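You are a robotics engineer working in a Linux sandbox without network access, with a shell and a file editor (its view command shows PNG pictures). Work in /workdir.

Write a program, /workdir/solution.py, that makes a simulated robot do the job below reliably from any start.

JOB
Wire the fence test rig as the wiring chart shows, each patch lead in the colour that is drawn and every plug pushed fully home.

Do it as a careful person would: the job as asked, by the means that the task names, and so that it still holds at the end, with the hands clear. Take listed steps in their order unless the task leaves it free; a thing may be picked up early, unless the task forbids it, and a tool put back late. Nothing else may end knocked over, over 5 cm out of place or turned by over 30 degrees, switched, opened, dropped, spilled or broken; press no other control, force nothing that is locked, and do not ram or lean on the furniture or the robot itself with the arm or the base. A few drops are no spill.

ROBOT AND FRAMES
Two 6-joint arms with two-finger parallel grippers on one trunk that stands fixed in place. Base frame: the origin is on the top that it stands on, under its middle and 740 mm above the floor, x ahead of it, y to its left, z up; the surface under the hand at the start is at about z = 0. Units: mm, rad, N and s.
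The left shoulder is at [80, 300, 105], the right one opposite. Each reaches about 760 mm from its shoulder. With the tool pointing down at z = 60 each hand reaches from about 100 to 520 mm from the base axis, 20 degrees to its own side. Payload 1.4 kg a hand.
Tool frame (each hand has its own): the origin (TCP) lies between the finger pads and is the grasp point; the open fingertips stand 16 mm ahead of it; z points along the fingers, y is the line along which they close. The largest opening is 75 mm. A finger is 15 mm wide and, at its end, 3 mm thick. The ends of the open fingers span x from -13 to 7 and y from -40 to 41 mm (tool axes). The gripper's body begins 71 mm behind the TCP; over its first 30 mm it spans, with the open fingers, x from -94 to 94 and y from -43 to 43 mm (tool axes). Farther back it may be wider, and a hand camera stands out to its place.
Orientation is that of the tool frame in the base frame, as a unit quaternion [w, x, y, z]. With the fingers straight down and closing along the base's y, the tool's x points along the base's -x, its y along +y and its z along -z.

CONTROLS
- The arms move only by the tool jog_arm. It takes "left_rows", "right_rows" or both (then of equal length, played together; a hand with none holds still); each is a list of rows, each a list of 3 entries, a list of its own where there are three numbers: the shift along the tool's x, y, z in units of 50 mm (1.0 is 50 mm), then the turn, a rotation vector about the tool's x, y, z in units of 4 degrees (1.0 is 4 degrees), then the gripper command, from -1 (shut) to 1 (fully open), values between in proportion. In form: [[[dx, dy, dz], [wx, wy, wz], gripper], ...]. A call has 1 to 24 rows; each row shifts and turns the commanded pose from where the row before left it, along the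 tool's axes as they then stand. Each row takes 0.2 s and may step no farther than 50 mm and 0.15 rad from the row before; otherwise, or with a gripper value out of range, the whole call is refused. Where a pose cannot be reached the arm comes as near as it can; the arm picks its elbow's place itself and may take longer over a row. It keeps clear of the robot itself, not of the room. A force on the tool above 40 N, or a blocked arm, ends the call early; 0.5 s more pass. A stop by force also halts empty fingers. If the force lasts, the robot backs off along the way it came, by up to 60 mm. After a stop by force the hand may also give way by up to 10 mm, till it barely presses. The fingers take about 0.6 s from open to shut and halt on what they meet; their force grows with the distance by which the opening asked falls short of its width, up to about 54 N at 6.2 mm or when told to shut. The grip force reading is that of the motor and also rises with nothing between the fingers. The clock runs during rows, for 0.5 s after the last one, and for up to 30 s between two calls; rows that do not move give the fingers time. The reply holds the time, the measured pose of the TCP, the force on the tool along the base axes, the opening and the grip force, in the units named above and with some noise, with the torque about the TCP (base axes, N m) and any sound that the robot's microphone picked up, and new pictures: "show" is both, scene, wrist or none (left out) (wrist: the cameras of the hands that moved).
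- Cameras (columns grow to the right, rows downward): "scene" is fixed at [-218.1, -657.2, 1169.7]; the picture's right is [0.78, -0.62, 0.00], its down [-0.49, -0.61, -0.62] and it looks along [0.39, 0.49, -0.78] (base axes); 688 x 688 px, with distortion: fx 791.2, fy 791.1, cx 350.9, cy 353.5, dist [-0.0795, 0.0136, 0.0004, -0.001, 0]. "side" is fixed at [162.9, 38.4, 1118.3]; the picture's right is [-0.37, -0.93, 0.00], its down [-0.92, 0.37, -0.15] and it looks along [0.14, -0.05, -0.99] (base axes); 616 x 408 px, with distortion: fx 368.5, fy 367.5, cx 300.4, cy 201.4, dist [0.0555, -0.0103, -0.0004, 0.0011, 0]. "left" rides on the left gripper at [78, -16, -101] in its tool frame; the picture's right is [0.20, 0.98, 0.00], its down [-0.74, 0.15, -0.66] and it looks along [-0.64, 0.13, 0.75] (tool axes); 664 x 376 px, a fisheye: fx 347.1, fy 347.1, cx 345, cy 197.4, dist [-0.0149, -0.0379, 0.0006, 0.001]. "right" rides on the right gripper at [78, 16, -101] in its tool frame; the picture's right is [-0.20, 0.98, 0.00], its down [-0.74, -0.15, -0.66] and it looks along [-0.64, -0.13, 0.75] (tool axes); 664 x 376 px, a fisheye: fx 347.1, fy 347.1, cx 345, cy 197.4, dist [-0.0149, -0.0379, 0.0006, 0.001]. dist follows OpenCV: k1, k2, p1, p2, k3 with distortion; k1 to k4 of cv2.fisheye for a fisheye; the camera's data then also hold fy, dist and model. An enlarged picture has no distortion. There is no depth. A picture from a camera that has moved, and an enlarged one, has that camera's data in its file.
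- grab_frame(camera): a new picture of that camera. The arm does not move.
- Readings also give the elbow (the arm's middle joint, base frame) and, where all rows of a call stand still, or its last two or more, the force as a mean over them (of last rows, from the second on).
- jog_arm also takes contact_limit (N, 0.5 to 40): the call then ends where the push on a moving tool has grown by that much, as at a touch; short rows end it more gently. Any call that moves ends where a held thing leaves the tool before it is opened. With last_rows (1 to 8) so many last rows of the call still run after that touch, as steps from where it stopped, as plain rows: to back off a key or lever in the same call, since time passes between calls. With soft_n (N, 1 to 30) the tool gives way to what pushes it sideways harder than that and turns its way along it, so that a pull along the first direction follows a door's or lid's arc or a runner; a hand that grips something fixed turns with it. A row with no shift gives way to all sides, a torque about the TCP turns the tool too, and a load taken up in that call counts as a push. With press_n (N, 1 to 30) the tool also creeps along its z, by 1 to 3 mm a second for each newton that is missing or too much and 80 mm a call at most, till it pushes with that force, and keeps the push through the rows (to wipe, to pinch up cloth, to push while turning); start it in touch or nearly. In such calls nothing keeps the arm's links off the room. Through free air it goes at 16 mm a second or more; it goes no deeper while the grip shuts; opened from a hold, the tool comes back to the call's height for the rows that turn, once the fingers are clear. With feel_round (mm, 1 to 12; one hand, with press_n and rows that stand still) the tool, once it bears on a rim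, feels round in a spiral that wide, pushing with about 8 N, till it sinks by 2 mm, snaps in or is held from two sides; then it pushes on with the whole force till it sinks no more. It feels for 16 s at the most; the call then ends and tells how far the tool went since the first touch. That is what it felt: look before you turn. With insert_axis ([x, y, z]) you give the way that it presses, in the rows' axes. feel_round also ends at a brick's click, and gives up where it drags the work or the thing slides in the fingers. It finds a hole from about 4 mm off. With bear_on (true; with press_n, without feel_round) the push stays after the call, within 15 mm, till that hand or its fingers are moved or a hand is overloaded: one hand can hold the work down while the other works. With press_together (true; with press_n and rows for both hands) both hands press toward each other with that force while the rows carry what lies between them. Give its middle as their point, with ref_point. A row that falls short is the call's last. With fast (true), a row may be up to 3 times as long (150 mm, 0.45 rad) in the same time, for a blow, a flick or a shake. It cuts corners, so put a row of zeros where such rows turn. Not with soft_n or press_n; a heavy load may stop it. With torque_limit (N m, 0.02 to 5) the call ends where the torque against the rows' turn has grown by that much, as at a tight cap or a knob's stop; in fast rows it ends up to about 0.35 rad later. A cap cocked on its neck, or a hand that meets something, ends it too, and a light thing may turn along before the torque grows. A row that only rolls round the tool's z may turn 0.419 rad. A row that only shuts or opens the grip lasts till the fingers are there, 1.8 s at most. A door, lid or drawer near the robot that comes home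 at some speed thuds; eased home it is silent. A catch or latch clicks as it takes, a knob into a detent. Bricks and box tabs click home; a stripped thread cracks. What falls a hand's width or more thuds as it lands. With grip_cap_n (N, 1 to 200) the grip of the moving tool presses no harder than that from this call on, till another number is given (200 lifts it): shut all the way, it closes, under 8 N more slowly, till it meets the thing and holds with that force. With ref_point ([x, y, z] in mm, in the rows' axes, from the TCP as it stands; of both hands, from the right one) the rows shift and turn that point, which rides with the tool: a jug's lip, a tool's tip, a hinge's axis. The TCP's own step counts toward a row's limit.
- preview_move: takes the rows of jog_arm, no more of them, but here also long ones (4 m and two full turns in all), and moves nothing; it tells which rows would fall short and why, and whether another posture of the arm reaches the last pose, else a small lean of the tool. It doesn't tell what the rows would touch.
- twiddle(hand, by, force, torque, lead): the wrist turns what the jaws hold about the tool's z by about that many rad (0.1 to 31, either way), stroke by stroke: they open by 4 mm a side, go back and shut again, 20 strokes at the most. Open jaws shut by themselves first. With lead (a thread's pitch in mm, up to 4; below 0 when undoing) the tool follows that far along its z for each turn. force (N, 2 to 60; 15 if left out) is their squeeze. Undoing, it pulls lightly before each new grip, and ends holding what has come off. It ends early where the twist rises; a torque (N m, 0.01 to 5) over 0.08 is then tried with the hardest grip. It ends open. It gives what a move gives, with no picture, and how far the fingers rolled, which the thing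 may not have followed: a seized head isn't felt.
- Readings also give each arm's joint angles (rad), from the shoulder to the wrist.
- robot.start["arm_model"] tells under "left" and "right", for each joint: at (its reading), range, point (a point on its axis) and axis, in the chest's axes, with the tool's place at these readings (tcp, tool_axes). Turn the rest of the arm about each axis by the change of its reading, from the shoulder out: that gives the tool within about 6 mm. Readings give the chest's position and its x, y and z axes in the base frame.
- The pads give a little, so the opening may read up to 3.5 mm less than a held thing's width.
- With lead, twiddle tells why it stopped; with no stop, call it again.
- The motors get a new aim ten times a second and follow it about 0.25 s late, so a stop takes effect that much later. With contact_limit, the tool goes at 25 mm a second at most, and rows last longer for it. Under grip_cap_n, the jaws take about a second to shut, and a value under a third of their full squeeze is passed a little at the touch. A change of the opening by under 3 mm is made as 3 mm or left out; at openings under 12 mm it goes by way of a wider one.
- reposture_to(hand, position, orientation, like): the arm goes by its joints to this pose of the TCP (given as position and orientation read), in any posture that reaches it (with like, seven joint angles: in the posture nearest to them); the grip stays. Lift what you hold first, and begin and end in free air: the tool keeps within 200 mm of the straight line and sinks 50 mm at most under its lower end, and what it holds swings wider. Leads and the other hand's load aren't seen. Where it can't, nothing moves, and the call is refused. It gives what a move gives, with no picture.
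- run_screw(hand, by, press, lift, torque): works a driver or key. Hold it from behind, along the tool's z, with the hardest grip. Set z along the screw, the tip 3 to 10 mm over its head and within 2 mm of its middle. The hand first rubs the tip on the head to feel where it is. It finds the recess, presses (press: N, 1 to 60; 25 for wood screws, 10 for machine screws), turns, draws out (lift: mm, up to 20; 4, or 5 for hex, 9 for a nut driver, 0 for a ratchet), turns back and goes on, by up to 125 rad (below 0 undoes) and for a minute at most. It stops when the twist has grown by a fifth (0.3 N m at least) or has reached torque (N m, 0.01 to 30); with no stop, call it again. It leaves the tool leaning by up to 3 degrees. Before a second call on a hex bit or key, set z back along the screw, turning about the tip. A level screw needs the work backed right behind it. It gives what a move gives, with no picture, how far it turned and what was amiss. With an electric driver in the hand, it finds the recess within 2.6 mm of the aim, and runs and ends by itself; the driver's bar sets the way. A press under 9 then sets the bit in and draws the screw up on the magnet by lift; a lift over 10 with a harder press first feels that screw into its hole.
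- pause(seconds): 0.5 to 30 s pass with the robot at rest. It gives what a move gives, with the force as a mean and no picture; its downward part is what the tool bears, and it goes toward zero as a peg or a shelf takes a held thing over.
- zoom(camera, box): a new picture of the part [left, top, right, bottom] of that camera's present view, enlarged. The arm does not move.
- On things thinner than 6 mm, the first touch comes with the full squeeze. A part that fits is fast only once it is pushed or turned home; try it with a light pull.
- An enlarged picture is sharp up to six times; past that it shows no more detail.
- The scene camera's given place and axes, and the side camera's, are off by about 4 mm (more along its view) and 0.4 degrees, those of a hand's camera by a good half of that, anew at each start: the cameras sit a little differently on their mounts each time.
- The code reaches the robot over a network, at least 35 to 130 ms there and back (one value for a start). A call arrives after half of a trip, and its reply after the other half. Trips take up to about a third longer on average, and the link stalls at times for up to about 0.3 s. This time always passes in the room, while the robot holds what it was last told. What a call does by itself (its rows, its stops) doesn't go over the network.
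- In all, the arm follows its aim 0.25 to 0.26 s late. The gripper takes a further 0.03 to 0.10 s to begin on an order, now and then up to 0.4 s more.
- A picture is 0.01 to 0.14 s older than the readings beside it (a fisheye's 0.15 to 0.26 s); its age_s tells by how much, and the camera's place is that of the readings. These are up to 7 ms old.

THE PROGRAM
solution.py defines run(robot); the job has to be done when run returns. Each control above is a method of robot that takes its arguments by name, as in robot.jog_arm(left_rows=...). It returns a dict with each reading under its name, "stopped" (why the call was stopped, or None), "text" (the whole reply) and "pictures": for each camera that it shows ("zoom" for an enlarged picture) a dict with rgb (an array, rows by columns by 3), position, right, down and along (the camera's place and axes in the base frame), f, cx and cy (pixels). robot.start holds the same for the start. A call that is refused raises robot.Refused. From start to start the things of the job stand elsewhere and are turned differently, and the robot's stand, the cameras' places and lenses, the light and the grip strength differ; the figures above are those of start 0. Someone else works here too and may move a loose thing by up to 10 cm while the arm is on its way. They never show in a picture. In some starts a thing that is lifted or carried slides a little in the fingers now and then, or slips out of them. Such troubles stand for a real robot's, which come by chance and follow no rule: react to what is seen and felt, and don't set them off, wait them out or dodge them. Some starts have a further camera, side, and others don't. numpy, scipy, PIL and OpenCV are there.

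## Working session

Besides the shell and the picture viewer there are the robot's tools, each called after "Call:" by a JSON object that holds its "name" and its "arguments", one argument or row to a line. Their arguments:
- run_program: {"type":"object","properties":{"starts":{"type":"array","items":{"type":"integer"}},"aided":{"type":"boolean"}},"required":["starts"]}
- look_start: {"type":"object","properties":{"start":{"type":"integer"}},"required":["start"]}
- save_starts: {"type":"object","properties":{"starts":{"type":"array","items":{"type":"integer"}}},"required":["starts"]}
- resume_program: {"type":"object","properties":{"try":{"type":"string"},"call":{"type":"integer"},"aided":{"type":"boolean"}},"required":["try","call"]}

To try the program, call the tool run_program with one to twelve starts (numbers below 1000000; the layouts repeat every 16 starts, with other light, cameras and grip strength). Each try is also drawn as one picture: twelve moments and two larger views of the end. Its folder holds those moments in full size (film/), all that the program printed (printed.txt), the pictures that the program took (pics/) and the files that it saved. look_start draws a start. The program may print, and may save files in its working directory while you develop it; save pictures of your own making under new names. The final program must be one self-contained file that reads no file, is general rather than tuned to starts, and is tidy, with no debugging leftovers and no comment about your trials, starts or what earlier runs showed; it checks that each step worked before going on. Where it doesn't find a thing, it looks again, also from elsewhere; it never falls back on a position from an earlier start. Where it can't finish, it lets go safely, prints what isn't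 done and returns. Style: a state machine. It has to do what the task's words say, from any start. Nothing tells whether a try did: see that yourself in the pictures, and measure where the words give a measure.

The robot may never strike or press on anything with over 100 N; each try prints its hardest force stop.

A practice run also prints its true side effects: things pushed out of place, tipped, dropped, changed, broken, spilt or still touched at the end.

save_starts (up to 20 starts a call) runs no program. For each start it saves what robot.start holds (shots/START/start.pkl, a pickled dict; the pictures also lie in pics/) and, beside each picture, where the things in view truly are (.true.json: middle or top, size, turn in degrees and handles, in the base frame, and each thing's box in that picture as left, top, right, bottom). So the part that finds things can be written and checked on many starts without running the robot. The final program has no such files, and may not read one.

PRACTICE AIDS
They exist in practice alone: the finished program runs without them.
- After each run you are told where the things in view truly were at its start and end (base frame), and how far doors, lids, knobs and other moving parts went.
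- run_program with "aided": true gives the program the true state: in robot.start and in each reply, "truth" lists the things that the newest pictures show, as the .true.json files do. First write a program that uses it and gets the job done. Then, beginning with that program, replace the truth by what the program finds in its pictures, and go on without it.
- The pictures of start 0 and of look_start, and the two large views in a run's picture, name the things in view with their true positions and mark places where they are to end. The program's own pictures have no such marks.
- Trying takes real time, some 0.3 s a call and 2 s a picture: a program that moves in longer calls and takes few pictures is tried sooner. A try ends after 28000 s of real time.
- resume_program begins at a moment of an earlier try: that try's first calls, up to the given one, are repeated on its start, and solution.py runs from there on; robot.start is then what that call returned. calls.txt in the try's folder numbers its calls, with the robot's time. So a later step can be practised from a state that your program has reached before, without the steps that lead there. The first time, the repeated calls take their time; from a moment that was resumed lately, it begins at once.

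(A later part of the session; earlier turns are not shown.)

```bash
cd /workdir; cat src/m8_job.py
```

```text
# ---------------------------------------------------------------- the job, as a state machine

class State(enum.Enum):
    CALIBRATE = enum.auto()
    SURVEY = enum.auto()
    CHOOSE = enum.auto()
    INSPECT = enum.auto()
    GRASP = enum.auto()
    AIM = enum.auto()
    SEEK = enum.auto()
    PRESS = enum.auto()
    RELEASE = enum.auto()
    RELAY = enum.auto()
    LAY_DOWN = enum.auto()
    TUG = enum.auto()
    CHECK = enum.auto()
    RESEAT = enum.auto()
    RECOVER = enum.auto()
    FINISH = enum.auto()
    DONE = enum.auto()


class Job:
    """One method for each state; each returns the next state."""
    SEARCH_POSES = [  # of the left hand (x, y, z, heading, tilt), mirrored for the right
        (240, 130, 140, -0.3, 0.5), (260, 60, 120, -0.1, 0.45), (220, 220, 170, -0.6, 0.5), (200, 120, 170, 0., 0.6),
        (280, 100, 150, 0.3, 0.4), (280, 100, 150, -0.7, 0.4)]
    CALIBRATION_POSES = [  # of the left hand (distance from the rig, y, z, heading, tilt, roll)
        (190, 40, 90, -0.5, 0.7, -0.43), (110, 40, 90, 0., 0., 0.), (110, 170, 90, -0.5, 0.35, 0.43),
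        (270, 170, 160, 0., 0.7, -0.43), (110, 170, 90, 0.5, 0.7, -0.43), (110, 170, 90, 0.5, 0.7, 0.43),
        (110, 300, 90, -0.5, 0.7, -0.43), (90, 250, 70, 0., 0.7, 0.)]
    ENOUGH = 0.55  # a view's worth at which the bench is seen well
    RECOVERIES = 12  # stopped moves after which the job is given up

    def __init__(self, robot):
        self.cell = Cell(robot)
        self.calibration = self.cell.calibration
        self.bench = self.planner = self.move = self.arm = self.hole = self.line = None
        self.posts, self.leads, self.doubtful, self.checked = [], [], [], False
        self.moves = self.searches = self.unseen = self.recoveries = self.attempts = self.regrasps = 0

    @property
    def rig(self):
        return self.calibration.rig

    def run(self, state=State.CALIBRATE):
        while state is not State.DONE:
            try:
                state = getattr(self, state.name.lower())()
            except (Blocked, self.cell.robot.Refused) as trouble:
                print('%s: %s' % (state.name.lower(), trouble))
                self.recoveries += 1
                state = State.DONE if state is State.FINISH else State.RECOVER

    # -------- getting to know the rig

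    def calibrate(self):
        if not all(self.find_rig(arm) and self.calibrate_arm(arm) for arm in self.cell.arms.values()):
            print('The rig was not found.')
            return State.FINISH
        for view in list(self.calibration.sightings):
            self.calibration.note(view, measure_sockets(view, self.calibration.rig, 3.))
        self.calibration.solve()
        self.bench = Bench(self.calibration, self.cell.filled)
        self.planner = Planner(self.cell, self.bench)
        for hand, depth, y, heading in itertools.product(HANDS, range(-70, 360, 70), range(-60, 660, 90), (-0.9, 0., 0.9)):
            position = np.array([self.rig.origin[0] - depth, y * self.cell.arms[hand].side, 160.])
            q = self.cell.reach(hand, position, tool_axes(heading, 0.1), PICK_OPENING, 25.)
            if q is not None and self.bench.in_zone(position):
                worth = self.bench.worth(self.cell.imagine(hand, q, PICK_OPENING), Bench.COARSE)
                self.posts.append((hand, q, position, cv2.erode(worth, np.ones((3, 3)))))
        return State.SURVEY

    def find_rig(self, arm):
        """Looks about until this arm's camera has seen the charge controller twice."""
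        count = 0
        for x, y, z, heading, tilt in self.SEARCH_POSES:
            q = self.cell.reach(arm.hand, np.array([x, y * arm.side, z]), tool_axes(heading * arm.side, tilt),
                                WIDE_OPEN, 20.)
            if q is not None and count < 2:
                self.cell.travel(arm, q)
                view = self.cell.look(arm)
                self.calibration.note(view, find_controller(view))
                count += view in self.calibration.sightings
        if count:
            if self.calibration.rig is None:
                self.calibration.guess_rig()
            self.calibration.solve(1.5)
        return count > 0

    def calibrate_arm(self, arm):
        """Measures the sockets from many sides, and the fingertips in the same pictures."""
        calibration = self.calibration
        views = [view for view in calibration.sightings if view.hand == arm.hand]
        for view in views:
            calibration.note(view, measure_sockets(view, calibration.rig, 8.))
        calibration.solve(0.3)
        for distance, y, z, heading, tilt, roll in self.CALIBRATION_POSES:
            rot = tool_axes(heading * arm.side, 0.) @ turn([-roll * arm.side, 0., 0.]) @ turn([0., -tilt, 0.])
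            face = calibration.rig.socket('BAT -')[0]
            choices = [self.cell.reach(arm.hand, np.array([face - distance - back, y * arm.side, z + back / 2]), rot,
                                       WIDE_OPEN, 30.) for back in (0., 25., 50.)]
            for q in [q for q in choices if q is not None][:1]:
                self.cell.travel(arm, q)
                views.append(self.cell.look(arm))
                calibration.note(views[-1], measure_sockets(views[-1], calibration.rig, 10.))
                calibration.solve(0.3)
        tips = [find_fingertip([calibration.place(view) for view in views], side) for side in (-1, 1)]
        calibration.fingertips += [(arm.hand,) + tip for tip in tips if tip is not None]
        return calibration.solve(0.3) < 0.02 and sum(view in calibration.sightings for view in views) >= 4

    # -------- finding the leads

    def survey(self):
        """Takes pictures from above until the parts of the bench that may have changed are seen."""
        posts, wanted = list(self.posts), np.maximum(self.bench.interest, 0.4 * (self.searches > 1))
        random = np.random.default_rng(self.moves + self.searches)
        luck = list(random.uniform(1. if self.searches < 2 else 0.5, 1., len(posts)))
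        while posts:
            quality = cv2.resize(self.bench.quality, wanted.shape[::-1], interpolation=cv2.INTER_AREA)
            need = wanted * (1 - quality / 0.6)
            gains = np.array([(need * np.maximum(np.minimum(worth, self.ENOUGH) - quality, 0)).sum()
                              for _, _, _, worth in posts])
            if gains.max() < (3.5 if self.searches else 11.):
                break
            ways = np.array([np.linalg.norm(self.cell.arms[hand].pose[0] - position) + 300 * self.cell.arms[hand].parked
                             for hand, _, position, _ in posts])
            best = int(np.argmax(gains * luck / (1 + ways / 700)))
            (hand, q, _, _), _ = posts.pop(best), luck.pop(best)
            try:
                self.cell.travel(self.cell.arms[hand], q, PICK_OPENING)
            except NoWay:
                continue
            self.bench.add(self.steadied(self.cell.look(self.cell.arms[hand])))
        return State.CHOOSE

    def steadied(self, view):
        """Uses the sockets in a view to better the calibration and the view's own pose."""
        sockets = measure_sockets(view, self.rig, 7., self.cell.filled)
        if len(sockets) > 2 and len(self.calibration.sightings) < 44:
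            self.calibration.note(view, sockets)
            self.calibration.solve(rounds=2)
        self.calibration.refine(view, sockets)
        return view

    def choose(self):
        """Pairs the plugs up and picks the next move; looks harder first if some have gone missing."""
        if self.moves >= 70 or len(self.cell.filled) == len(SOCKETS):
            return State.FINISH if self.checked or self.moves >= 70 else State.CHECK
        if self.cell.pops:
            return State.CHECK
        found = [lead for colour in COLOURS for lead in find_leads(self.bench, colour, self.leads)]
        unseen = len(SOCKETS) - len(self.cell.filled) - sum(len(lead.loose) for lead in found)
        self.move = self.planner.choose(found) if unseen <= self.unseen or self.searches > 1 else None
        if self.move is None:
            self.searches += 1
            if self.searches > 1:
                self.bench.forget()
            return State.SURVEY if self.searches <= 4 else State.FINISH
        self.leads, self.arm, self.unseen = found, self.cell.arms[self.move.grip.hand], unseen
        self.moves, self.searches, self.attempts, self.checked = self.moves + 1, 0, 0, False
        return State.INSPECT if self.move.piece is None else State.TUG

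    def disturbed(self, margin=55.):
        """Forgets the part of the bench that the present move may have changed."""
        move, hand = self.move, self.arm.pose[0][None]
        before = np.vstack([move.lead.outline] + [end_point(self.rig, end) for end in move.lead.ends])
        if move.landing is None:
            self.bench.forget(np.vstack([before, hand, hand - 190 * self.rig.axes[:, 0]]), margin)
        else:
            touching = [lead.outline for lead in self.leads if beyond(lead.outline, before).min() < 10]
            self.bench.forget(np.vstack(touching + [before]), margin)
            self.bench.forget(np.vstack([move.landing.outline, hand]), margin + 25.)
            self.bench.expect(move.landing.outline)

    def setback(self, what):
        print('%s %s plug' % (what, self.move.plug.colour))
        self.planner.setbacks.append(self.move.plug.position)
        self.bench.forget(self.move.lead.outline, 110.)
        return State.SURVEY

    # -------- picking a plug up

    def inspect(self):
        """Hovers over the plug and measures how it lies."""
        move, arm = self.move, self.arm
        position, rot = move.grip.pose(move.plug)
        self.cell.travel(arm, self.cell.reach(arm.hand, position + HOVER * UP, rot, PICK_OPENING, 0.), PICK_OPENING)
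        arm.settle(position + HOVER * UP, rot)
        view = self.cell.look(arm, move.plug.around((-30, 0, 32), (-21, 21)))
        plug = fit_plug(view, move.plug, (3.5, 3., 2., 0.2, 0.06, 0.09))
        if plug.score < 0.82:
            plug = max(plug, search_plug(view, move.plug), key=lambda fit: fit.score)
        if plug.score < 0.66 or not shows_colour(view, plug):
            return self.setback('Could not make out a')
        plug.position[2] = max(REST_HEIGHT, plug.position[2] - 1.2)
        awry = abs(wrap(plug.heading - move.plug.heading)) > 0.5 or not self.planner.can_grasp(move.grip, plug)
        buried = crossed(view, plug) and not self.planner.troubles(plug)
        move.lead.ends[move.end] = plug
        if awry or buried:
            self.planner.setbacks += [plug.position] * (3 if buried else 1)
            self.bench.correct(plug)
            return State.CHOOSE
        return State.GRASP

    def grasp(self):
        """Takes the plug, and draws its pin out from under any cable before it is lifted."""
        move, arm = self.move, self.arm
        position, rot = move.grip.pose(move.plug, 0.8 + 3.7 * (self.planner.troubles(move.plug) % 2))
        arm.slide(position + 19 * UP, rot, 2)
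        arm.slide(position, rot, 4, 2)
        lying = move.plug.into(*arm.pose)
        arm.grip(0.)
        if not self.holding():
            arm.grip(PICK_OPENING - 4)
            arm.slide(position + HOVER * UP, rot, 3)
            return self.setback('Got no clean hold of a')
        pin = unit(lying.axes[:, 0] * [1, 0, 1])
        arm.held = Plug(lying.colour, lying.position * [1, 0, 1], np.array([pin, [0, 1, 0], np.cross(pin, [0, 1, 0])]).T)
        clear = position - 18 * level(move.plug.heading) + 2 * UP
        if self.cell.reach(arm.hand, clear, rot, 14., 3.) is not None:
            arm.slide(clear, rot, 3)
        return State.AIM if move.socket else State.RELAY if move.flight else State.LAY_DOWN

    def holding(self):
        return 12.2 < self.arm.width < 15.2

    # -------- plugging it in

    def tip(self):
        """The held pin's tip from the hole, in the rig's axes."""
        return (self.arm.held.out_of(*self.arm.pose).at(PIN_END) - self.hole) @ self.rig.axes

    def joints_at(self, offset):
        return self.arm.joints_for(*plugging_pose(self.arm.held, self.rig, self.hole, offset))

    def aim(self):
        """Holds the pin before the socket and measures both in one picture."""
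        arm, name = self.arm, self.move.socket
        self.attempts += 1
        self.hole = self.rig.socket(name) if self.attempts == 1 else self.hole
        pose = plugging_pose(arm.held, self.rig, self.hole, (-10., 0., 0.))
        goal = self.cell.reach(arm.hand, *pose, 14., 3.)
        if self.attempts > 6 or goal is None or self.cell.reach(
                arm.hand, *plugging_pose(arm.held, self.rig, self.hole, (SEATED, 0., 0.)), 14., 1.) is None:
            return State.LAY_DOWN
        if self.attempts == 1:
            self.cell.travel(arm, goal)
        else:
            arm.slide(*pose, 3, 0)
        arm.settle(*pose)
        if not self.holding():
            return State.RECOVER
        names = sorted(SOCKETS, key=lambda other: (abs(SOCKETS[other][0] - SOCKETS[name][0]), other in self.cell.filled))[:2]
        guess = arm.held.out_of(*arm.pose)
        view = self.cell.look(arm, np.vstack([centre + box_corners((0,), (-15, 15), (-15, 15)) for centre in (
            guess.at(-BODY_HALF), self.rig.socket(names[0]), self.rig.socket(names[1]))]))
        plug = fit_held(view, guess)
        if plug.score > 0.5:
            arm.held = plug.into(view.tcp, view.tool)
        by_middle = 2. < (tool_axes(0., PLUGGING_TILT) @ arm.held.position)[0] < 19.
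        if self.regrasps < 2 and (plug.score < 0.66 or not by_middle):
            self.regrasps += 1
            return State.LAY_DOWN
        if plug.score <= 0.5:
            return State.AIM
        self.hole = self.rig.socket(name) + socket_shift(view, self.rig, names, plug)
        turned = np.linalg.norm(turn_vector(plugging_pose(arm.held, self.rig, self.hole, 0 * UP)[1] @ pose[1].T))
        return State.SEEK if np.linalg.norm(self.tip()[1:]) < 5. and turned < 0.06 else State.AIM

    def seek(self):
        """Wipes the pin lightly over the socket in a spiral, and feels whether it has sunk in."""
        wide = 3.2 + 0.4 * self.attempts
        self.arm.glide([self.joints_at((depth, 0., 0.)) for depth in (-8., -6., -4., -4.)])
        offsets = [(-2., 0., 0.), (0., 0., 0.), (1., 0., 0.)] + [
            (1., radius * math.cos(0.9 * k), radius * math.sin(0.9 * k)) for k, radius in enumerate(np.linspace(0.6, wide, 21))]
        self.arm.glide([self.joints_at(offset) for offset in offsets], [0., 0., 1.] + [2.] * 21)
        self.cell.heard, self.line = '', self.tip()[1:]
        if self.push((10., 10., 2), (10., 10., 2)) and self.tip()[0] > 5.:
            return State.PRESS
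        return self.draw_back()

    def push(self, *strokes):
        """Moves the pin along the socket's axis by strokes of (depth, force, rows). False if it was stopped."""
        commands = [self.arm.aim]
        for depth, force, rows in strokes:
            q = self.joints_at(np.r_[depth, self.line])
            commands += list(np.linspace(commands[-1], q + self.arm.push_offset(q, force), rows + 1)[1:])
        return self.arm.send(commands[1:])

    def draw_back(self):
        self.push((5., 0., 2), (-6., -3., 3), (-12., 0., 2), (-12., 0., 1))
        return State.AIM if self.holding() else State.RECOVER

    def press(self):
        """Pushes and eases off, each time harder, until the plug has snapped home."""
        for force in (26., 30., 34.):
            ran = self.push((12., force, 4), (12., force, 2), (SEATED, 0., 5), (SEATED, 0., 1))
            if 'snap' in self.cell.heard or ran and self.tip()[0] > SEATED - 1.2 and self.shows_flush():
                return State.RELEASE
            if not ran or self.tip()[0] < 5.:
                break
        return self.draw_back()

    def look_at_held(self):
        guess = self.arm.held.out_of(*self.arm.pose)
        return self.cell.look(self.arm, guess.at(-BODY_HALF) + box_corners((0, 27), (-16, 16), (-16, 16))), guess

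    def shows_flush(self):
        """Whether a picture bears out that the plug is home, and has not just slid back in the fingers."""
        view, guess = self.look_at_held()
        plug = fit_held(view, guess)
        if plug.score > 0.66:
            self.arm.held = plug.into(view.tcp, view.tool)
        return plug.score > 0.66 and np.linalg.norm(self.tip() - [SEATED, 0., 0.]) < 3.

    def release(self):
        """Lets go and checks in a picture that the plug sits flush; if not, takes hold again."""
        arm, move, (position, rot) = self.arm, self.move, self.arm.pose
        arm.grip(24.)
        view, guess = self.look_at_held()
        plug = fit_plug(view, guess, (3., 1.5, 1.5, 0.2, 0.04, 0.04))
        if plug.score > 0.6 and self.rig.to_rig(plug.at(BODY_HALF))[0] < -3. and self.attempts < 4:
            arm.grip(0.)
            arm.held, self.attempts, self.cell.heard = plug.into(view.tcp, view.tool), self.attempts + 1, ''
            return State.PRESS if self.holding() else State.RECOVER
        arm.held, self.regrasps = None, 0
        arm.slide(position + 30 * UP - 5 * self.rig.axes[:, 0], rot, 3, 0)
        self.cell.filled.append(move.socket)
        self.planner.laid.clear()
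        self.disturbed()
        move.lead.ends[move.end] = move.socket
        if plug.score < 0.5 or self.doubtful:
            return State.RESEAT if self.doubtful else State.CHECK
        return State.CHOOSE if len(self.cell.filled) == len(SOCKETS) else State.SURVEY

    # -------- making sure that the plugs have stayed in

    def check(self):
        """Looks at the seated plugs from above, two at a time, for any that have come out or stand proud."""
        self.cell.pops, self.checked, self.moves = 0, True, self.moves + 1
        for pair in zip(list(SOCKETS)[::2], list(SOCKETS)[1::2]):
            position = self.rig.to_base([-60., -(SOCKETS[pair[0]][0] + SOCKETS[pair[1]][0]) / 2, 110.])
            arm = self.cell.arms[HANDS[int(position[1] < 0)]]
            names = [name for name in pair if name in self.cell.filled]
            q = self.cell.reach(arm.hand, position, tool_axes(self.rig.heading, 0.3), WIDE_OPEN, 5.)
            if names and q is not None:
                self.cell.travel(arm, q, WIDE_OPEN)
                self.check_plugs(arm, names)
        return State.RESEAT

    def check_plugs(self, arm, names):
        homes = [Plug(SOCKETS[name][1], self.rig.socket(name) - BODY_HALF * self.rig.axes[:, 0], self.rig.axes)
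                 for name in names]
        view = self.cell.look(arm, np.vstack([home.around((-45, 30), (-18, 18)) for home in homes]))
        for name, home in zip(names, homes):
            plug = fit_plug(view, home, (5., 1.5, 0.7, 0.2, 0.04, 0.04))
            if plug.score < 0.6 and locate_disc(view, self.rig, name, 5.) is not None:
                self.unplugged(name)
            elif plug.score < 0.5:
                self.doubtful.append((name, home))
            elif (home.position - plug.position) @ self.rig.axes[:, 0] > 3.:
                self.doubtful.append((name, plug))

    def unplugged(self, name):
        """Takes note that a plug has left its socket."""
        print('The plug in %s has come out' % name)
        self.cell.filled.remove(name)
        wire = next(wire for wire in CHART if name in wire)
        self.bench.forget(arch(self.rig, wire), 90.)

    def reseat(self):
        """Puts the open fingers round a doubtful plug, to look at it closely and push it home if need be."""
        if not self.doubtful:
            return State.SURVEY if len(self.cell.filled) < len(SOCKETS) else State.CHOOSE
        name, before = self.doubtful.pop()
        wire, self.hole = next(wire for wire in CHART if name in wire), self.rig.socket(name)
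        grip = Grip(HANDS[int(self.hole[1] < 0)])
        (position, rot), arm = grip.pose(before), self.cell.arms[grip.hand]
        self.cell.travel(arm, arm.joints_for(position + HOVER * UP, rot), 24.)
        arm.settle(position + HOVER * UP, rot)
        view = self.cell.look(arm, before.around((-30, 0, 32), (-21, 21)))
        plug = fit_plug(view, before, (4., 2., 1.5, 0.2, 0.06, 0.06))
        if plug.score < 0.5 and (before.score < 0.5 or locate_disc(view, self.rig, name, 5.) is not None):
            self.unplugged(name)
        if plug.score < 0.5 or self.rig.to_rig(plug.at(BODY_HALF))[0] > -2.5:
            return State.RESEAT
        arm.slide(*grip.pose(plug), 5, 2)
        self.cell.filled.remove(name)
        spot = Plug(wire[2], self.rig.to_base([-80., -SOCKETS[name][0], REST_HEIGHT]), self.rig.axes)
        lead = Lead(wire[2], [spot if each == name else each for each in wire[:2]], arch(self.rig, wire)[:, :2])
        self.move = Move(lead, wire.index(name), grip, name)
        self.arm, self.attempts, self.checked, self.cell.heard = arm, 2, False, ''
        arm.held = plug.into(*arm.pose)
        arm.grip(0.)
        self.line = self.tip()[1:]
        return State.PRESS if self.holding() else State.RELEASE

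    # -------- putting things down

    def relay(self):
        """Hoists the whole lead by the held plug, carries it and folds it down at its new place."""
        (position, rot), rows = self.arm.pose, self.move.flight
        aside = self.arm.joints_for(position + 22 * UP, rot) - rows[0]
        rows = [q + aside * max(0., 1. - k / 12) for k, q in enumerate(rows)]
        self.arm.glide([(self.arm.joints + rows[0]) / 2] + rows)
        if not self.holding():
            return State.RECOVER
        self.arm.slide(*self.laying_pose(self.move.spot), 4)
        self.let_go()
        self.move.lead.ends, self.move.lead.path = self.move.landing.ends, self.move.landing.path
        return State.SURVEY

    def laying_pose(self, spot):
        held, grip = self.arm.held, self.move.grip
        rot = tool_axes(grip.heading(spot), grip.tilt)
        position = spot.position + (1.5 + BODY_HALF * abs(rot[2] @ held.axes[:, 0])) * UP - rot @ held.position
        return np.maximum(position, [-1e4, -1e4, 1. - (rot @ FINGERTIP)[2]]), rot

    def lay_down(self):
        """Lays the held plug on the move's spot, or on a clear one nearby, or back where it was."""
        arm, move = self.arm, self.move
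        spots = self.planner.spots(self.rig.along(arm.pose[0]), self.rig.heading + 0.7 * wrap(move.plug.heading - self.rig.heading))
        for spot in ([] if move.spot is None else [move.spot]) + spots[:60] + [move.plug]:
            position, rot = self.laying_pose(spot)
            over = self.cell.reach(arm.hand, position + 20 * UP, rot, PICK_OPENING, 3.)
            if over is not None and self.cell.reach(arm.hand, position, rot, PICK_OPENING, 2.) is not None:
                self.cell.travel(arm, over)
                arm.slide(position, rot, 4)
                break
        self.let_go()
        return State.SURVEY

    def let_go(self):
        """Opens the fingers wide and lifts them off the plug."""
        arm = self.arm
        laid, arm.held = arm.held.out_of(*arm.pose), None
        arm.grip(DROP_OPENING)
        position, rot = arm.pose
        arm.slide(position + HOVER * UP, rot, 3, 0)
        self.disturbed()
        self.move.lead.ends[self.move.end] = laid
        self.planner.laid.append(laid.position)

    def tug(self):
        """Pinches a cable and draws it away from the boxes."""
        move, arm = self.move, self.arm
        position, rot = move.grip.pose(move.piece, 0.)
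        self.planner.setbacks.append(move.piece.position)
        self.cell.travel(arm, self.cell.reach(arm.hand, position + HOVER * UP, rot, PICK_OPENING, 0.), 17.)
        arm.settle(position + HOVER * UP, rot)
        arm.slide(position, rot, 5, 2)
        arm.grip(0.)
        if arm.width < 6.:
            position, rot = move.grip.pose(move.spot, 12.)
            arm.slide(position, rot, 8)
        arm.grip(17.)
        arm.slide(position + HOVER * UP, rot, 3, 0)
        self.disturbed(80.)
        return State.SURVEY

    # -------- when things go wrong, and the end

    def recover(self):
        """After a drop or a stop: puts a held plug back where it lay, and looks at the whole bench anew."""
        if self.bench is None:
            return State.CALIBRATE if self.recoveries < 3 else State.FINISH
        self.bench.forget()
        if self.arm is not None and self.arm.held is not None:
            self.planner.setbacks.append(self.move.plug.position)
            if self.holding() and self.move.spot is not self.move.plug:
                self.move.spot, self.move.landing = self.move.plug, None
                return State.LAY_DOWN
            print('Lost hold of a %s plug' % self.arm.held.colour)
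            self.let_go()
        return State.SURVEY if self.recoveries <= self.RECOVERIES else State.FINISH

    def finish(self):
        for arm in self.cell.arms.values():
            if not arm.parked:
                self.cell.park(arm)
        undone = ['%s to %s (%s)' % wire for wire in CHART if not set(wire[:2]) <= set(self.cell.filled)]
        print('Not wired: ' + '; '.join(undone) if undone else 'The rig is wired as the chart shows.')
        return State.DONE


def run(robot):
    Job(robot).run()
```

```bash
cd /workdir; cat src/m1_geom.py src/m4_fit.py src/m5_arms.py
```

```text
"""Wires the fence test rig with the two arms, guided by the hand cameras.

The arms calibrate themselves on the rig's sockets. Then, lead by lead: map the bench, trace the
cables to pair the plugs, pick up a plug, measure how it sits in the fingers, find the socket's
hole with a light touch, push until it snaps home and check it. Units: mm, rad, N.
"""
import dataclasses
import enum
import itertools
import math

import cv2
import numpy as np
from scipy.spatial import ConvexHull, cKDTree
from scipy.spatial.transform import Rotation

HANDS = ('left', 'right')
UP = np.array([0., 0., 1.])


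# ---------------------------------------------------------------- geometry

def unit(v):
    v = np.asarray(v, float)
    return v / (np.linalg.norm(v, axis=-1, keepdims=True) + 1e-12)


def wrap(angle):
    return (angle + math.pi) % (2 * math.pi) - math.pi


def skew(a):
    return np.array([[0., -a[2], a[1]], [a[2], 0., -a[0]], [-a[1], a[0], 0.]])


def turn(vector):
    """Rotation matrix of a rotation vector."""
    angle = math.sqrt(vector[0] ** 2 + vector[1] ** 2 + vector[2] ** 2)
    if angle < 1e-12:
        return np.eye(3)
    k = skew(vector) / angle
    return np.eye(3) + math.sin(angle) * k + (1 - math.cos(angle)) * k @ k


def turn_vector(matrix):
    return Rotation.from_matrix(matrix).as_rotvec()


def level(heading):
    """Level unit vector with that heading."""
    return np.array([math.cos(heading), math.sin(heading), 0.])


def tool_axes(heading, tilt):
    """Tool orientation with the fingers tilted from straight down toward that heading."""
    return turn(UP * heading) @ turn([0., -tilt, 0.]) @ np.diag([-1., 1., -1.])


def beyond(points, shape):
    """How far points lie outside a shape's convex hull (negative: inside), seen from above."""
    sides = ConvexHull(shape[:, :2], qhull_options='QJ').equations
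    return (points[..., :2] @ sides[:, :2].T + sides[:, 2]).max(-1)


def sample(image, pixels, border=0.):
    """Bilinear look-up at pixels of shape (..., 2)."""
    flat = np.nan_to_num(pixels.reshape(-1, 2), nan=-1e4).astype(np.float32)
    count = len(flat)
    padded = np.zeros((-(-count // 512) * 512, 2), np.float32)
    padded[:count] = np.clip(flat, -1e4, 1e4)
    out = cv2.remap(image, padded.reshape(-1, 512, 2), None, cv2.INTER_LINEAR,
                    borderMode=cv2.BORDER_CONSTANT, borderValue=(border,) * 4)
    return out.reshape((-1,) + image.shape[2:])[:count].reshape(pixels.shape[:-1] + image.shape[2:])


def blur(image, sigma):
    return cv2.GaussianBlur(image, (0, 0), sigma)


class Chain:
    """Kinematics of one arm, over its six moving joints."""
    MOVING = [0, 1, 3, 4, 5, 6]

    def __init__(self, start, hand):
        model, chest = start['arm_model'][hand], np.array(start['chest position'], float)
        self.home = np.array(model['at'], float)[self.MOVING]
        self.limits = np.array(model['range'], float)[self.MOVING]
        self.points = np.array(model['point'], float)[self.MOVING] + chest
        self.axes = unit(np.array(model['axis'], float)[self.MOVING])
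        self.tcp = np.array(model['tcp'], float) + chest
        self.tool = Rotation.from_matrix(np.array(model['tool_axes'], float).T).as_matrix()

    def links(self, q):
        """TCP, tool axes, and each joint's axis and a point on it."""
        rot, shift, axes, points = np.eye(3), np.zeros(3), [], []
        for axis, point, angle in zip(self.axes, self.points, q - self.home):
            axes.append(rot @ axis)
            points.append(rot @ point + shift)
            step = turn(axis * angle)
            shift = shift + rot @ (point - step @ point)
            rot = rot @ step
        return rot @ self.tcp + shift, rot @ self.tool, np.array(axes), np.array(points)

    def pose(self, q):
        return self.links(q)[:2]

    def jacobian(self, q, offset=(0., 0., 0.)):
        """Shift (rows 0-2) and turn (rows 3-5) per joint, of a point given in the tool frame."""
        tcp, rot, axes, points = self.links(q)
        return np.vstack([np.cross(axes, tcp + rot @ offset - points).T, axes.T])

    def solve(self, position, rot, guess):
        """Joint angles for a pose, and their least distance to a limit (negative: out of reach)."""
        q, weight = np.array(guess, float), np.array([1., 1., 1., 200., 200., 200.])
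        for _ in range(30):
            tcp, now, axes, points = self.links(q)
            error = np.r_[position - tcp, turn_vector(rot @ now.T)] * weight
            if np.linalg.norm(error) < 0.02:
                break
            jac = np.vstack([np.cross(axes, tcp - points).T, axes.T]) * weight[:, None]
            step = np.linalg.solve(jac.T @ jac + 25 * np.eye(6), jac.T @ error)
            q += step * min(1., 0.5 / np.abs(step).max())
        return q, self.margin(q) if np.linalg.norm(error) < 0.5 else -1.

    def margin(self, q):
        return min((q - self.limits[:, 0]).min(), (self.limits[:, 1] - q).min())


class View:
    """A hand camera's picture. `origin` and `axes` (columns: right, down, along) are its true pose."""

    def __init__(self, picture, hand, postures, opening):
        self.image = np.asarray(picture['rgb'])
        self.size = np.array(self.image.shape[1::-1])
        self.hand, self.postures, self.joints, self.opening = hand, postures, postures[hand], opening
        self.focal = np.array([picture['f'], picture.get('fy', picture['f'])], float)
        self.centre = np.array([picture['cx'], picture['cy']], float) - 0.5
        self.fisheye = np.array(picture['dist'], float) if picture.get('model') == 'fisheye' else None
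        self.origin = self.axes = self.tcp = self.tool = None

    @property
    def rgb(self):
        return self.image.astype(np.float32)

    def _bend(self, angle):
        k, t = self.fisheye, angle * angle
        return angle * (1 + t * (k[0] + t * (k[1] + t * (k[2] + t * k[3]))))

    def pixels(self, points):
        """Pixels of base-frame points; NaN behind the camera or past the lens's edge."""
        local = (np.asarray(points, float) - self.origin) @ self.axes
        radius = np.hypot(local[..., 0], local[..., 1]) + 1e-9
        angle = np.arctan2(radius, local[..., 2])
        reach = np.tan(np.minimum(angle, 1.4)) if self.fisheye is None else self._bend(angle)
        reach = np.where(angle < 1.02, reach, np.nan)
        return local[..., :2] * (reach / radius)[..., None] * self.focal + self.centre

    def local_rays(self, pixels):
        """Unit rays in the camera's own axes."""
        plane = (np.asarray(pixels, float) - self.centre) / self.focal
        radius = np.linalg.norm(plane, axis=-1) + 1e-9
        angle = np.arctan(radius)
        if self.fisheye is not None:
            for _ in range(8):
                angle = angle + radius - self._bend(angle)
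        return np.concatenate([plane * (np.sin(angle) / radius)[..., None], np.cos(angle)[..., None]], -1)

    def at_height(self, pixels, height):
        """Where the pixels' rays meet a level plane."""
        rays = self.local_rays(pixels) @ self.axes.T
        return self.origin + rays * ((height - self.origin[2]) / np.minimum(rays[..., 2], -0.02))[..., None]

    def shows(self, points, margin=0.):
        pixels = np.nan_to_num(self.pixels(points), nan=-1e4)
        return ((pixels >= margin) & (pixels <= self.size - 1 - margin)).all(-1)

    def hidden_by_hand(self, margin=0.004):
        """Mask of the picture's part that the camera's own gripper covers (margin in rad)."""
        mask = np.zeros(self.image.shape[:2], np.uint8)
        half = self.opening / 2
        parts = [np.vstack([box_corners((x0, x1), (side * half, side * (half + thick)), (z,))
                            for z, x0, x1, thick in FINGER[k:k + 2]]) for side in (-1, 1) for k in range(3)]
        parts.append(box_corners((-94., 22.), (-max(half + 22, 34), max(half + 22, 34)), (-101., -69.)))
        for part in parts:
            local = (self.tcp + part @ self.tool.T - self.origin) @ self.axes
            flat = local[:, :2] / np.maximum(local[:, 2:], 5.)
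            hull = cv2.convexHull(flat.astype(np.float32))[:, 0]
            steps = np.linspace(0, 1, 24, endpoint=False)[None, :, None]
            line = (hull[:, None] * (1 - steps) + np.roll(hull, -1, 0)[:, None] * steps).reshape(-1, 2)
            if self.fisheye is not None:
                radius = np.linalg.norm(line, axis=1, keepdims=True) + 1e-9
                line = line / radius * self._bend(np.minimum(np.arctan(radius), 1.3))
            cv2.fillPoly(mask, [np.round(line * self.focal + self.centre).astype(np.int32)], 1)
        grow = 2 * round(margin * self.focal[0]) + 1
        return cv2.dilate(mask, cv2.getStructuringElement(cv2.MORPH_ELLIPSE, (grow, grow))) > 0


# ---------------------------------------------------------------- the hand's shape (tool frame)

FINGERTIP = np.array([6.5, 0., 15.3])  # the lowest point of the shut fingers, as their camera sees it
FINGER = np.array([  # sections of one finger: z, x from, x to, thickness
    [15., -13., 7., 2.5], [0., -22., 9., 4.], [-56., -64., 19., 21.], [-71., -94., 21., 21.]])


def box_corners(*sides):
    return np.array(list(itertools.product(*sides)), float)


def hand_cloud(opening):
    """Points all over the hand: its fingers (first), the gripper's body, its motor and the camera."""
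    def block(*spans):
        return box_corners(*[np.linspace(low, high, math.ceil((high - low) / 16) + 1) for low, high in spans])

    half, fingers = opening / 2, []
    for z in np.linspace(15., -71., 12):
        front, back, thick = [np.interp(-z, -FINGER[:, 0], FINGER[:, k]) for k in (1, 2, 3)]
        fingers.append(box_corners(np.linspace(front, back, 4), (-half - thick, half + thick), (z,)))
    wide = max(44., half + 22.)
    return np.vstack(fingers + [block((-94., 22.), (-wide, wide), (-101., -71.)),
                                block((-72., -8.), (-32., 32.), (-190., -101.)),
                                block((74., 101.), (-31., 31.), (-123., -96.))])


# ---------------------------------------------------------------- a plug seen from close by

def plug_edges(eye, relief=True):
    """Points on the edges that show from an eye point (plug frame): places, directions and weights."""
    def ring(along, radius, count):
        angles = (np.arange(count) + 0.5) * 2 * math.pi / count
        return np.stack([np.full(count, along), radius * np.cos(angles), radius * np.sin(angles)], 1)

    corners = ring(0., PLUG_RADIUS, 8)
    lit = unit(corners + np.roll(corners, 1, 0)) @ eye > REST_HEIGHT  # facet k lies before corner k
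    lines = []
    for end in (-BODY_HALF, BODY_HALF):
        rim, end_lit = ring(end, PLUG_RADIUS - 0.1, 8), eye[0] / end > 1
        lines += [(rim[k - 1], rim[k], 4, 1.) for k in range(8) if lit[k] or end_lit]
    lines += [(corners[k] - [BODY_HALF, 0, 0], corners[k] + [BODY_HALF, 0, 0], 6, 1. if lit[k] != lit[k - 7] else 0.6)
              for k in range(8) if lit[k] or lit[k - 7]]
    if relief and eye[0] < -BODY_HALF:
        foot = ring(-BODY_HALF, 4.1, 12)
        lines += [(foot[k - 1], foot[k], 1, 0.8) for k in range(12) if foot[k] @ eye > -1.5 * np.linalg.norm(eye[1:])]
    places = [a + (b - a) * (k + 0.5) / count for a, b, count, _ in lines for k in range(count)]
    directions = [unit(b - a) for a, b, count, _ in lines for _ in range(count)]
    return np.array(places), np.array(directions), np.array([w for _, _, count, w in lines for _ in range(count)])


def picture_edges(view, scale):
    """Sharp edges' pixels and unit normals, leaving soft shadows out; scale is the picture's pixels per mm."""
    smooth = np.log(blur(view.rgb, max(1., 0.12 * scale)) + 25.)
    dx, dy = cv2.Sobel(smooth, cv2.CV_32F, 1, 0), cv2.Sobel(smooth, cv2.CV_32F, 0, 1)
    strength = np.hypot(dx, dy)
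    channel = strength.argmax(-1)[..., None]
    dx, dy = np.take_along_axis(dx, channel, -1)[..., 0], np.take_along_axis(dy, channel, -1)[..., 0]
    gain = 100. / max(np.median(strength.max(-1)), 0.004)
    dx16, dy16 = [np.clip(d * gain, -2e4, 2e4).astype(np.int16) for d in (dx, dy)]
    rows, columns = np.nonzero(cv2.Canny(dx16, dy16, 170, 330, L2gradient=True))
    slopes = np.stack([dx, dy], -1)
    slopes, broad = slopes[rows, columns], blur(slopes, 0.5 * scale)[rows, columns]
    sharp = (slopes ** 2).sum(1) > 1.8 * (slopes * broad).sum(1)
    return np.stack([columns, rows], 1)[sharp].astype(float), unit(slopes[sharp])


def fit_plug(view, guess, spread, tries=120):
    """Fits the plug's shape to an enlarged picture.

    `spread` is the doubt about the guess, in its own axes: three shifts, then three turns.
    The result's score is the share of its edges that the picture bears out; those seen end on prove nothing.
    """
    scale = view.focal[0] / np.linalg.norm(guess.position - view.origin)
    places, directions, weights = plug_edges((view.origin - guess.position) @ guess.axes)
    pixels = view.pixels(guess.position + places @ guess.axes.T)
    shown = sample(view.hidden_by_hand(0.).astype(np.float32), pixels, 1.) < 0.5
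    edges, normals = picture_edges(view, scale)
    if shown.sum() < 25 or len(edges) < 50:
        return Plug(guess.colour, guess.position, guess.axes, 0.)
    places, directions, weights = places[shown], directions[shown], weights[shown] / weights[shown].sum()

    def keys(at, normal):
        x, y = normal[..., 0], normal[..., 1]
        return np.concatenate([at / scale, 1.6 * np.stack([x * x - y * y, 2 * x * y], -1)], -1)

    tree, spread = cKDTree(keys(edges, normals)), np.asarray(spread, float)
    to_camera, offset = view.axes.T @ guess.axes, (guess.position - view.origin) @ view.axes
    poses = np.random.default_rng(0).normal(size=(tries, 6)) * spread * np.linspace(0., 1.3, tries)[:, None]
    for reach in (2.5, 2., 1.5, 1.2, 0.9, 0.7, 0.5, 0.4, 0.3, 0.25, 0.25, 0.25):
        turns = Rotation.from_rotvec(poses[:, 3:]).as_matrix().transpose(0, 2, 1)
        arms = places @ turns
        local = (arms + poses[:, None, :3]) @ to_camera.T + offset
        flat = local[..., :2] / local[..., 2:]
        along = directions @ turns @ to_camera.T
        run = along[..., :2] - flat * along[..., 2:]
        normal, length = unit(run)[..., ::-1] * [1., -1.], np.minimum(np.linalg.norm(run, axis=-1) / 0.2, 1.)
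        at = flat * view.focal + view.centre
        distance, nearest = tree.query(keys(at, normal), distance_upper_bound=2 * reach + 0.8)
        residual = ((at - edges[np.minimum(nearest, len(edges) - 1)]) * normal).sum(-1) / scale
        support = np.where(np.isfinite(distance), np.exp(-0.5 * (residual / reach) ** 2), 0.) * weights * length
        slope = np.concatenate([normal, -(normal * flat).sum(-1, keepdims=True)], -1) @ to_camera
        slope = slope * view.focal[0] / scale / local[..., 2:]
        jac = np.concatenate([slope, np.cross(arms, slope)], -1)
        weighted = (jac * support[..., None]).transpose(0, 2, 1) * 30. / reach ** 2
        merit = support.sum(1) - 0.008 * ((poses / spread) ** 2).sum(1)
< truncated lines 303-375 >
...8), (0.,)) @ plug.axes.T
    cable = sample(own_colour(view, plug.colour), view.pixels(points), 0.5).mean() > 0.7
    return plug if cable == (near < 0) else Plug(plug.colour, plug.position, plug.axes * [-1, -1, 1], plug.score)


def crossed(view, plug):
    """Whether a cable of another colour lies over the plug's back."""
    pixels = view.pixels(plug.position + box_corners(np.arange(-12, 13, 1), (-2, 0, 2), (0,)) @ plug.axes.T + 6 * UP)
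    others = [sample(own_colour(view, colour), pixels) for colour in COLOURS if colour != plug.colour]
    return (np.max(others, 0) > 0.6).mean() > 0.15


def shows_colour(view, plug):
    """Whether the picture has the plug's colour where its body is."""
    rgb = sample(view.rgb, view.pixels(plug.position + box_corners(np.arange(-10, 11, 2), (-3, 0, 3), (0, 3))))
    tints = {colour: np.median(tint) for colour, tint in colour_maps(rgb).items()}
    if max(tints.values()) > 0.3:
        return max(tints, key=tints.get) == plug.colour
    return plug.colour == 'black' and np.median(rgb) < 0.8 * np.percentile(view.rgb.min(-1), 85)


def socket_shift(view, rig, names, plug):
    """How far these sockets' rims show from where they are expected, behind a held plug."""
    corners = view.pixels(plug.position + box_corners((-BODY_HALF, BODY_HALF), (-7, 7), (-7, 7)) @ plug.axes.T)
    hidden = view.hidden_by_hand(0.).astype(np.uint8)
    cv2.fillConvexPoly(hidden, cv2.convexHull(np.nan_to_num(corners).astype(np.int32)), 1)
    shift = np.zeros(2)
    for reach, tolerance in ((3.5, 0.5), (1., 0.25)):
        spokes, offsets = map(np.concatenate, zip(*[rim_points(view, rig, name, shift, reach, hidden) for name in names]))
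        if len(offsets) < 14:
            return 0 * UP
        change, inliers = fit_rim(spokes, offsets, tolerance, False)
        shift = shift + change[:2]
    firm = np.linalg.eigvalsh(spokes[inliers].T @ spokes[inliers])[0] > 1.5
    return rig.axes @ np.r_[0., shift] if firm and inliers.sum() >= 14 else 0 * UP


# ---------------------------------------------------------------- moving the arms

WIDE_OPEN = 75.


class Blocked(Exception):
    """A move was stopped."""


class NoWay(Blocked):
    """There is no clear way for a move."""


class Arm:
    """One arm, steered by its joints so that sag, friction and a wanted push can be allowed for."""
    FRICTION = np.array([4., 11., 7., 10., 8., 6.]) / 1000  # how far each joint trails its aim
    STIFFNESS = np.array([80., 80., 80., 11.5, 11.5, 11.5]) * 1000  # N mm / rad
    SWING = np.array([5., 5., -6., 8., 7., 8.]) / 1000

    def __init__(self, cell, hand):
        self.cell, self.hand, self.chain = cell, hand, cell.calibration.chains[hand]
        self.side = 1 if hand == 'left' else -1
        self.aim, self.friction, self.lean = self.joints, self.FRICTION.copy(), np.zeros(6)
        self.opening, self.held, self.parked = WIDE_OPEN, None, False

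    @property
    def joints(self):
        return read_joints(self.cell.reply, self.hand, self.chain)

    @property
    def pose(self):
        return self.cell.calibration.tool_pose(self.hand, self.joints)

    @property
    def width(self):
        return self.cell.reply[self.hand + '_gripper_width']

    def joints_for(self, position, rot):
        return self.cell.calibration.joints_for(self.hand, position, rot, self.joints)[0]

    def play(self, steps):
        """Plays rows of (shift, turn). Returns whether they ran to their end."""
        grip, self.parked = 2 * self.opening / WIDE_OPEN - 1, False
        rows = [[(shift / 50).tolist(), (np.degrees(spin) / 4).tolist(), grip] for shift, spin in steps]
        for first in range(0, len(rows), 24):
            reply = self.cell.note(self.cell.robot.jog_arm(**{self.hand + '_rows': rows[first:first + 24]}))
            if reply['stopped'] or 'out of reach' in reply['text'] and np.any(steps):
                self.aim = self.joints
                return False
        return True

    def send(self, commands):
        """Aims the joints at these angles, one set a row."""
        steps = []
        for command in commands:
            (position, rot), (start, now) = self.chain.pose(command), self.chain.pose(self.aim)
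            spin = turn_vector(now.T @ rot)
            count = math.ceil(max(np.linalg.norm(position - start) / 49., np.linalg.norm(spin) / 0.147, 0.5))
            steps += [((position - start) / count @ now @ turn(spin * k / count), spin / count) for k in range(count)]
            self.aim = command
        return self.play(steps)

    def push_offset(self, q, force):
        """What to add to the joints' aim for the held plug's pin to push that hard into the rig."""
        jac = self.chain.jacobian(q, self.held.at(PIN_END))[:3]
        return jac.T @ (self.cell.calibration.rig.axes[:, 0] - 0.08 * UP) * force / self.STIFFNESS

    def glide(self, path, forces=None):
        """Runs through joint positions, one a row, leading each joint by its friction."""
        last, commands = self.joints, []
        for k, q in enumerate(path):
            self.lean, last = np.clip(self.lean + (q - last) / 0.0003, -1, 1), q
            push = 0. if forces is None else self.push_offset(q, forces[k])
            commands.append(q + self.friction * self.lean + push)
        for _ in range(3):  # where the robot will not take a pose on the way, it goes on from a little farther
            if self.send(commands):
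                return
            nearest = int(np.linalg.norm(np.array(commands) - self.aim, axis=1).argmin())
            commands = commands[nearest + 3:]
            if self.cell.reply['stopped'] or not commands:
                break
        raise Blocked('the %s arm was stopped' % self.hand)

    def slide(self, position, rot, rows, rest=1):
        """A short move to a pose of the tool."""
        start, goal = self.joints, self.joints_for(position, rot)
        self.glide([start + (goal - start) * min(1., (k + 1) / rows) for k in range(rows + rest)])

    def settle(self, position, rot):
        """Comes to a pose from both sides, which tells the sag and the friction there."""
        goal, misses = self.joints_for(position, rot), []
        for swing in (self.SWING, -self.SWING):
            self.glide([goal + swing * share for share in (0.6, 1., 0.6, 0.25, 0., 0.)])
            misses.append(self.joints - goal)
        self.aim = self.aim + (misses[0] + misses[1]) / 2
        self.friction = np.clip(self.friction + 0.7 * (misses[0] - misses[1]) / 2 * np.sign(self.SWING),
                                0.4 * self.FRICTION, 1.8 * self.FRICTION)

    def grip(self, opening):
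        """Moves the fingers alone."""
        self.opening = opening
        self.play([(0 * UP, 0 * UP)] * 2)


class Cell:
    """The robot with what is known of its surroundings: clear poses, clear ways and pictures."""
    DETOURS = [(74., 0.), (74., 90.), (110., 120.), (140., 170.), (170., 220.)]  # least height, distance from the rig

    def __init__(self, robot):
        self.robot, self.reply, self.heard, self.pops = robot, robot.start, '', 0
        self.calibration, self.filled = Calibration(robot.start), []
        self.arms = {hand: Arm(self, hand) for hand in HANDS}
        self.clouds, self.rests = {}, {}
        for hand, arm in self.arms.items():
            spot = arm.chain.points[0] * [1, 1, 0] + 215 * level(0.75 * arm.side) + 135 * UP
            self.rests[hand] = arm.chain.solve(spot, tool_axes(0.75 * arm.side, 0.1), arm.chain.home)[0]

    def note(self, reply):
        sound = str(reply.get('heard') or '')
        self.reply, self.heard, self.pops = reply, self.heard + sound, self.pops + ('pop' in sound)
        return reply

    def clearance(self, hand, q, opening, held=None):
        """The hand's least distance from the rig, the robot and (the fingers aside) the bench."""
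        if round(opening) not in self.clouds:
            self.clouds[round(opening)] = hand_cloud(round(opening))
        cloud, (tcp, tool) = self.clouds[round(opening)], self.calibration.tool_pose(hand, q)
        if held is not None:
            cloud = np.vstack([cloud, held.at(PIN_END), held.at(BODY_HALF)])
        points, other = tcp + cloud @ tool.T, HANDS[1 - HANDS.index(hand)]
        gaps, own = [points[cloud[:, 2] < -40, 2].min()], arm_capsules(self.calibration, hand, q)
        fixed = POLE + arm_capsules(self.calibration, other, self.rests[other])
        for a, b, radius in fixed + own[:2]:
            if segment_gap(tcp, tcp, a, b) < 230 + radius:
                gaps.append(segment_gap(points, points, a, b).min() - radius)
        gaps += [np.linalg.norm(np.maximum(np.abs(points - chain.points[0] * [1, 1, 0]) - FOOT, 0.), axis=1).min()
                 for chain in self.calibration.chains.values()]
        gaps += [segment_gap(a, b, *POLE[1][:2]) - radius - POLE[1][2] for a, b, radius in own[2:4]]
        if self.calibration.rig is not None:
            local, blocks = self.calibration.rig.to_rig(points), obstacles(self.filled)
            blocks = blocks[((blocks[:, 0] < local.max(0) + 60) & (blocks[:, 1] > local.min(0) - 60)).all(1)]
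            gaps += [np.linalg.norm(np.maximum(np.maximum(low - local, local - high), 0), axis=1).min()
                     for low, high in blocks]
        return min(gaps)

    def reach(self, hand, position, rot, opening, clear):
        """Joint readings for a pose that is within reach and that clear; or None."""
        chain = self.calibration.chains[hand]
        guess, offset = chain.home.copy(), position - 120 * rot[:, 2] - chain.points[0]
        guess[0] = math.atan2(offset[1], offset[0]) * chain.axes[0, 2]
        q, margin = self.calibration.joints_for(hand, position, rot, guess)
        return q if margin > 0.06 and self.clearance(hand, q, opening) >= clear else None

    def follow(self, hand, q, position, rot, clear):
        """Joint readings a small step on from q, for the next pose of a hand that holds a plug; or None."""
        after, margin = self.calibration.joints_for(hand, position, rot, q)
        smooth = margin > 0.05 and np.abs(after - q).max() < 0.4
        return after if smooth and self.clearance(hand, after, 14.) >= clear else None

    def _near(self, hand, position, like):
        """Joints that bring the tool to a position, or near it, turned as it is at `like`."""
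        limits = self.calibration.chains[hand].limits
        q, margin = self.calibration.joints_for(hand, position, self.calibration.tool_pose(hand, like)[1], like)
        return np.clip(like if margin == -1. else q, limits[:, 0] + 0.04, limits[:, 1] - 0.04)

    def _leg(self, hand, start, goal, pace, bow):
        """Joint positions along a line, eased in and out; it bows from straight (0) to round the shoulder (1)."""
        (a, first), (b, second) = self.calibration.tool_pose(hand, start), self.calibration.tool_pose(hand, goal)
        turning = max(np.linalg.norm(turn_vector(first.T @ second)), np.abs(goal - start).max())
        count = math.ceil(1.4 * max(np.linalg.norm(b - a) / pace, turning / 0.14) - 0.05)
        path = []
        for k in range(1, count):
            share = k / count - 0.4 * math.sin(2 * math.pi * k / count) / (2 * math.pi)
            like, straight = start + (goal - start) * share, a + (b - a) * share
            bulge = (self.calibration.tool_pose(hand, like)[0] - straight) * [bow, bow, 0.]
            path.append(self._near(hand, straight + bulge, like))
        return path + [goal] * (count > 0)

    def _way(self, arm, goal, height, distance, bow):
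        """A path that rises to a height and keeps a distance from the rig before it crosses over."""
        rig, vias = self.calibration.rig, []
        for q in (arm.joints, goal):
            raised = np.maximum(self.calibration.tool_pose(arm.hand, q)[0], [-1e4, -1e4, height])
            back = 0 * UP if rig is None else rig.axes[:, 0] * max(0., rig.to_rig(raised)[0] + distance)
            vias.append([q, self._near(arm.hand, raised, q), self._near(arm.hand, raised - back, q)])
        stops, pace = vias[0] + vias[1][::-1], 45. if arm.held is None else 32.
        return [q for a, b in zip(stops, stops[1:]) for q in self._leg(arm.hand, a, b, pace, bow)] + [goal] * 2

    def travel(self, arm, goal, opening=None):
        """Takes an arm to joint readings by a clear way, after the other one has made room."""
        other = self.arms[HANDS[1 - HANDS.index(arm.hand)]]
        if not other.parked:
            self.park(other)
        self._go(arm, goal, arm.opening if opening is None else opening)

    def park(self, arm):
        self._go(arm, self.rests[arm.hand], arm.opening)
        arm.parked = True

    def _go(self, arm, goal, opening):
        span = max(opening, arm.width)

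        def rate(q):
            return self.calibration.tool_pose(arm.hand, q)[0], self.clearance(arm.hand, q, span, arm.held)

        ends, ways = [rate(arm.joints), rate(goal)], []
        for (height, distance), bow in itertools.product(self.DETOURS, (0., 0.8)):
            path = self._way(arm, goal, height, distance, bow)
            checks = [rate(q) for q in path + [(a + b) / 2 for a, b in zip(path, path[1:])]]
            spare = min(clear - min([14.] + [room + 0.2 * np.linalg.norm(place - end) for end, room in ends])
                        for place, clear in checks)
            ways.append((spare - 0.3 * len(ways), min(clear for _, clear in checks), path))
            if spare > -2.:
                break
        _, least, path = max(ways, key=lambda way: way[0])
        if least < min([0.] + [room for _, room in ends]) - 1.:
            raise NoWay('no clear way for the %s arm' % arm.hand)
        arm.opening = opening
        arm.glide(path)
        if np.abs(arm.joints - goal).max() > 0.014:
            arm.aim = arm.aim + arm.joints - goal

    def imagine(self, hand, q, opening):
        """The view that a hand's camera would have at these joint readings; its pixels are not to be used."""
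        return self.calibration.place(View(self.robot.start['pictures'][hand], hand, {**self.rests, hand: q}, opening))

    def look(self, arm, points=None):
        """A picture from the arm's camera, enlarged to these points if any."""
        if points is None:
            picture = self.robot.grab_frame(camera=arm.hand)['pictures'][arm.hand]
        else:
            whole = self.imagine(arm.hand, arm.joints, arm.width)
            size = whole.size
            pixels = np.clip(np.where(np.isnan(whole.pixels(points)), size / 2, whole.pixels(points)), 0, size)
            half = np.clip(np.ptp(pixels, axis=0).max() / 2, 56., size[1] / 2)
            middle = np.clip((pixels.min(0) + pixels.max(0)) / 2, half, size - half)
            picture = self.robot.zoom(camera=arm.hand, box=np.r_[middle - half, middle + half].tolist())['pictures']['zoom']
        postures = {hand: each.joints for hand, each in self.arms.items()}
        return self.calibration.place(View(picture, arm.hand, postures, arm.width))
```

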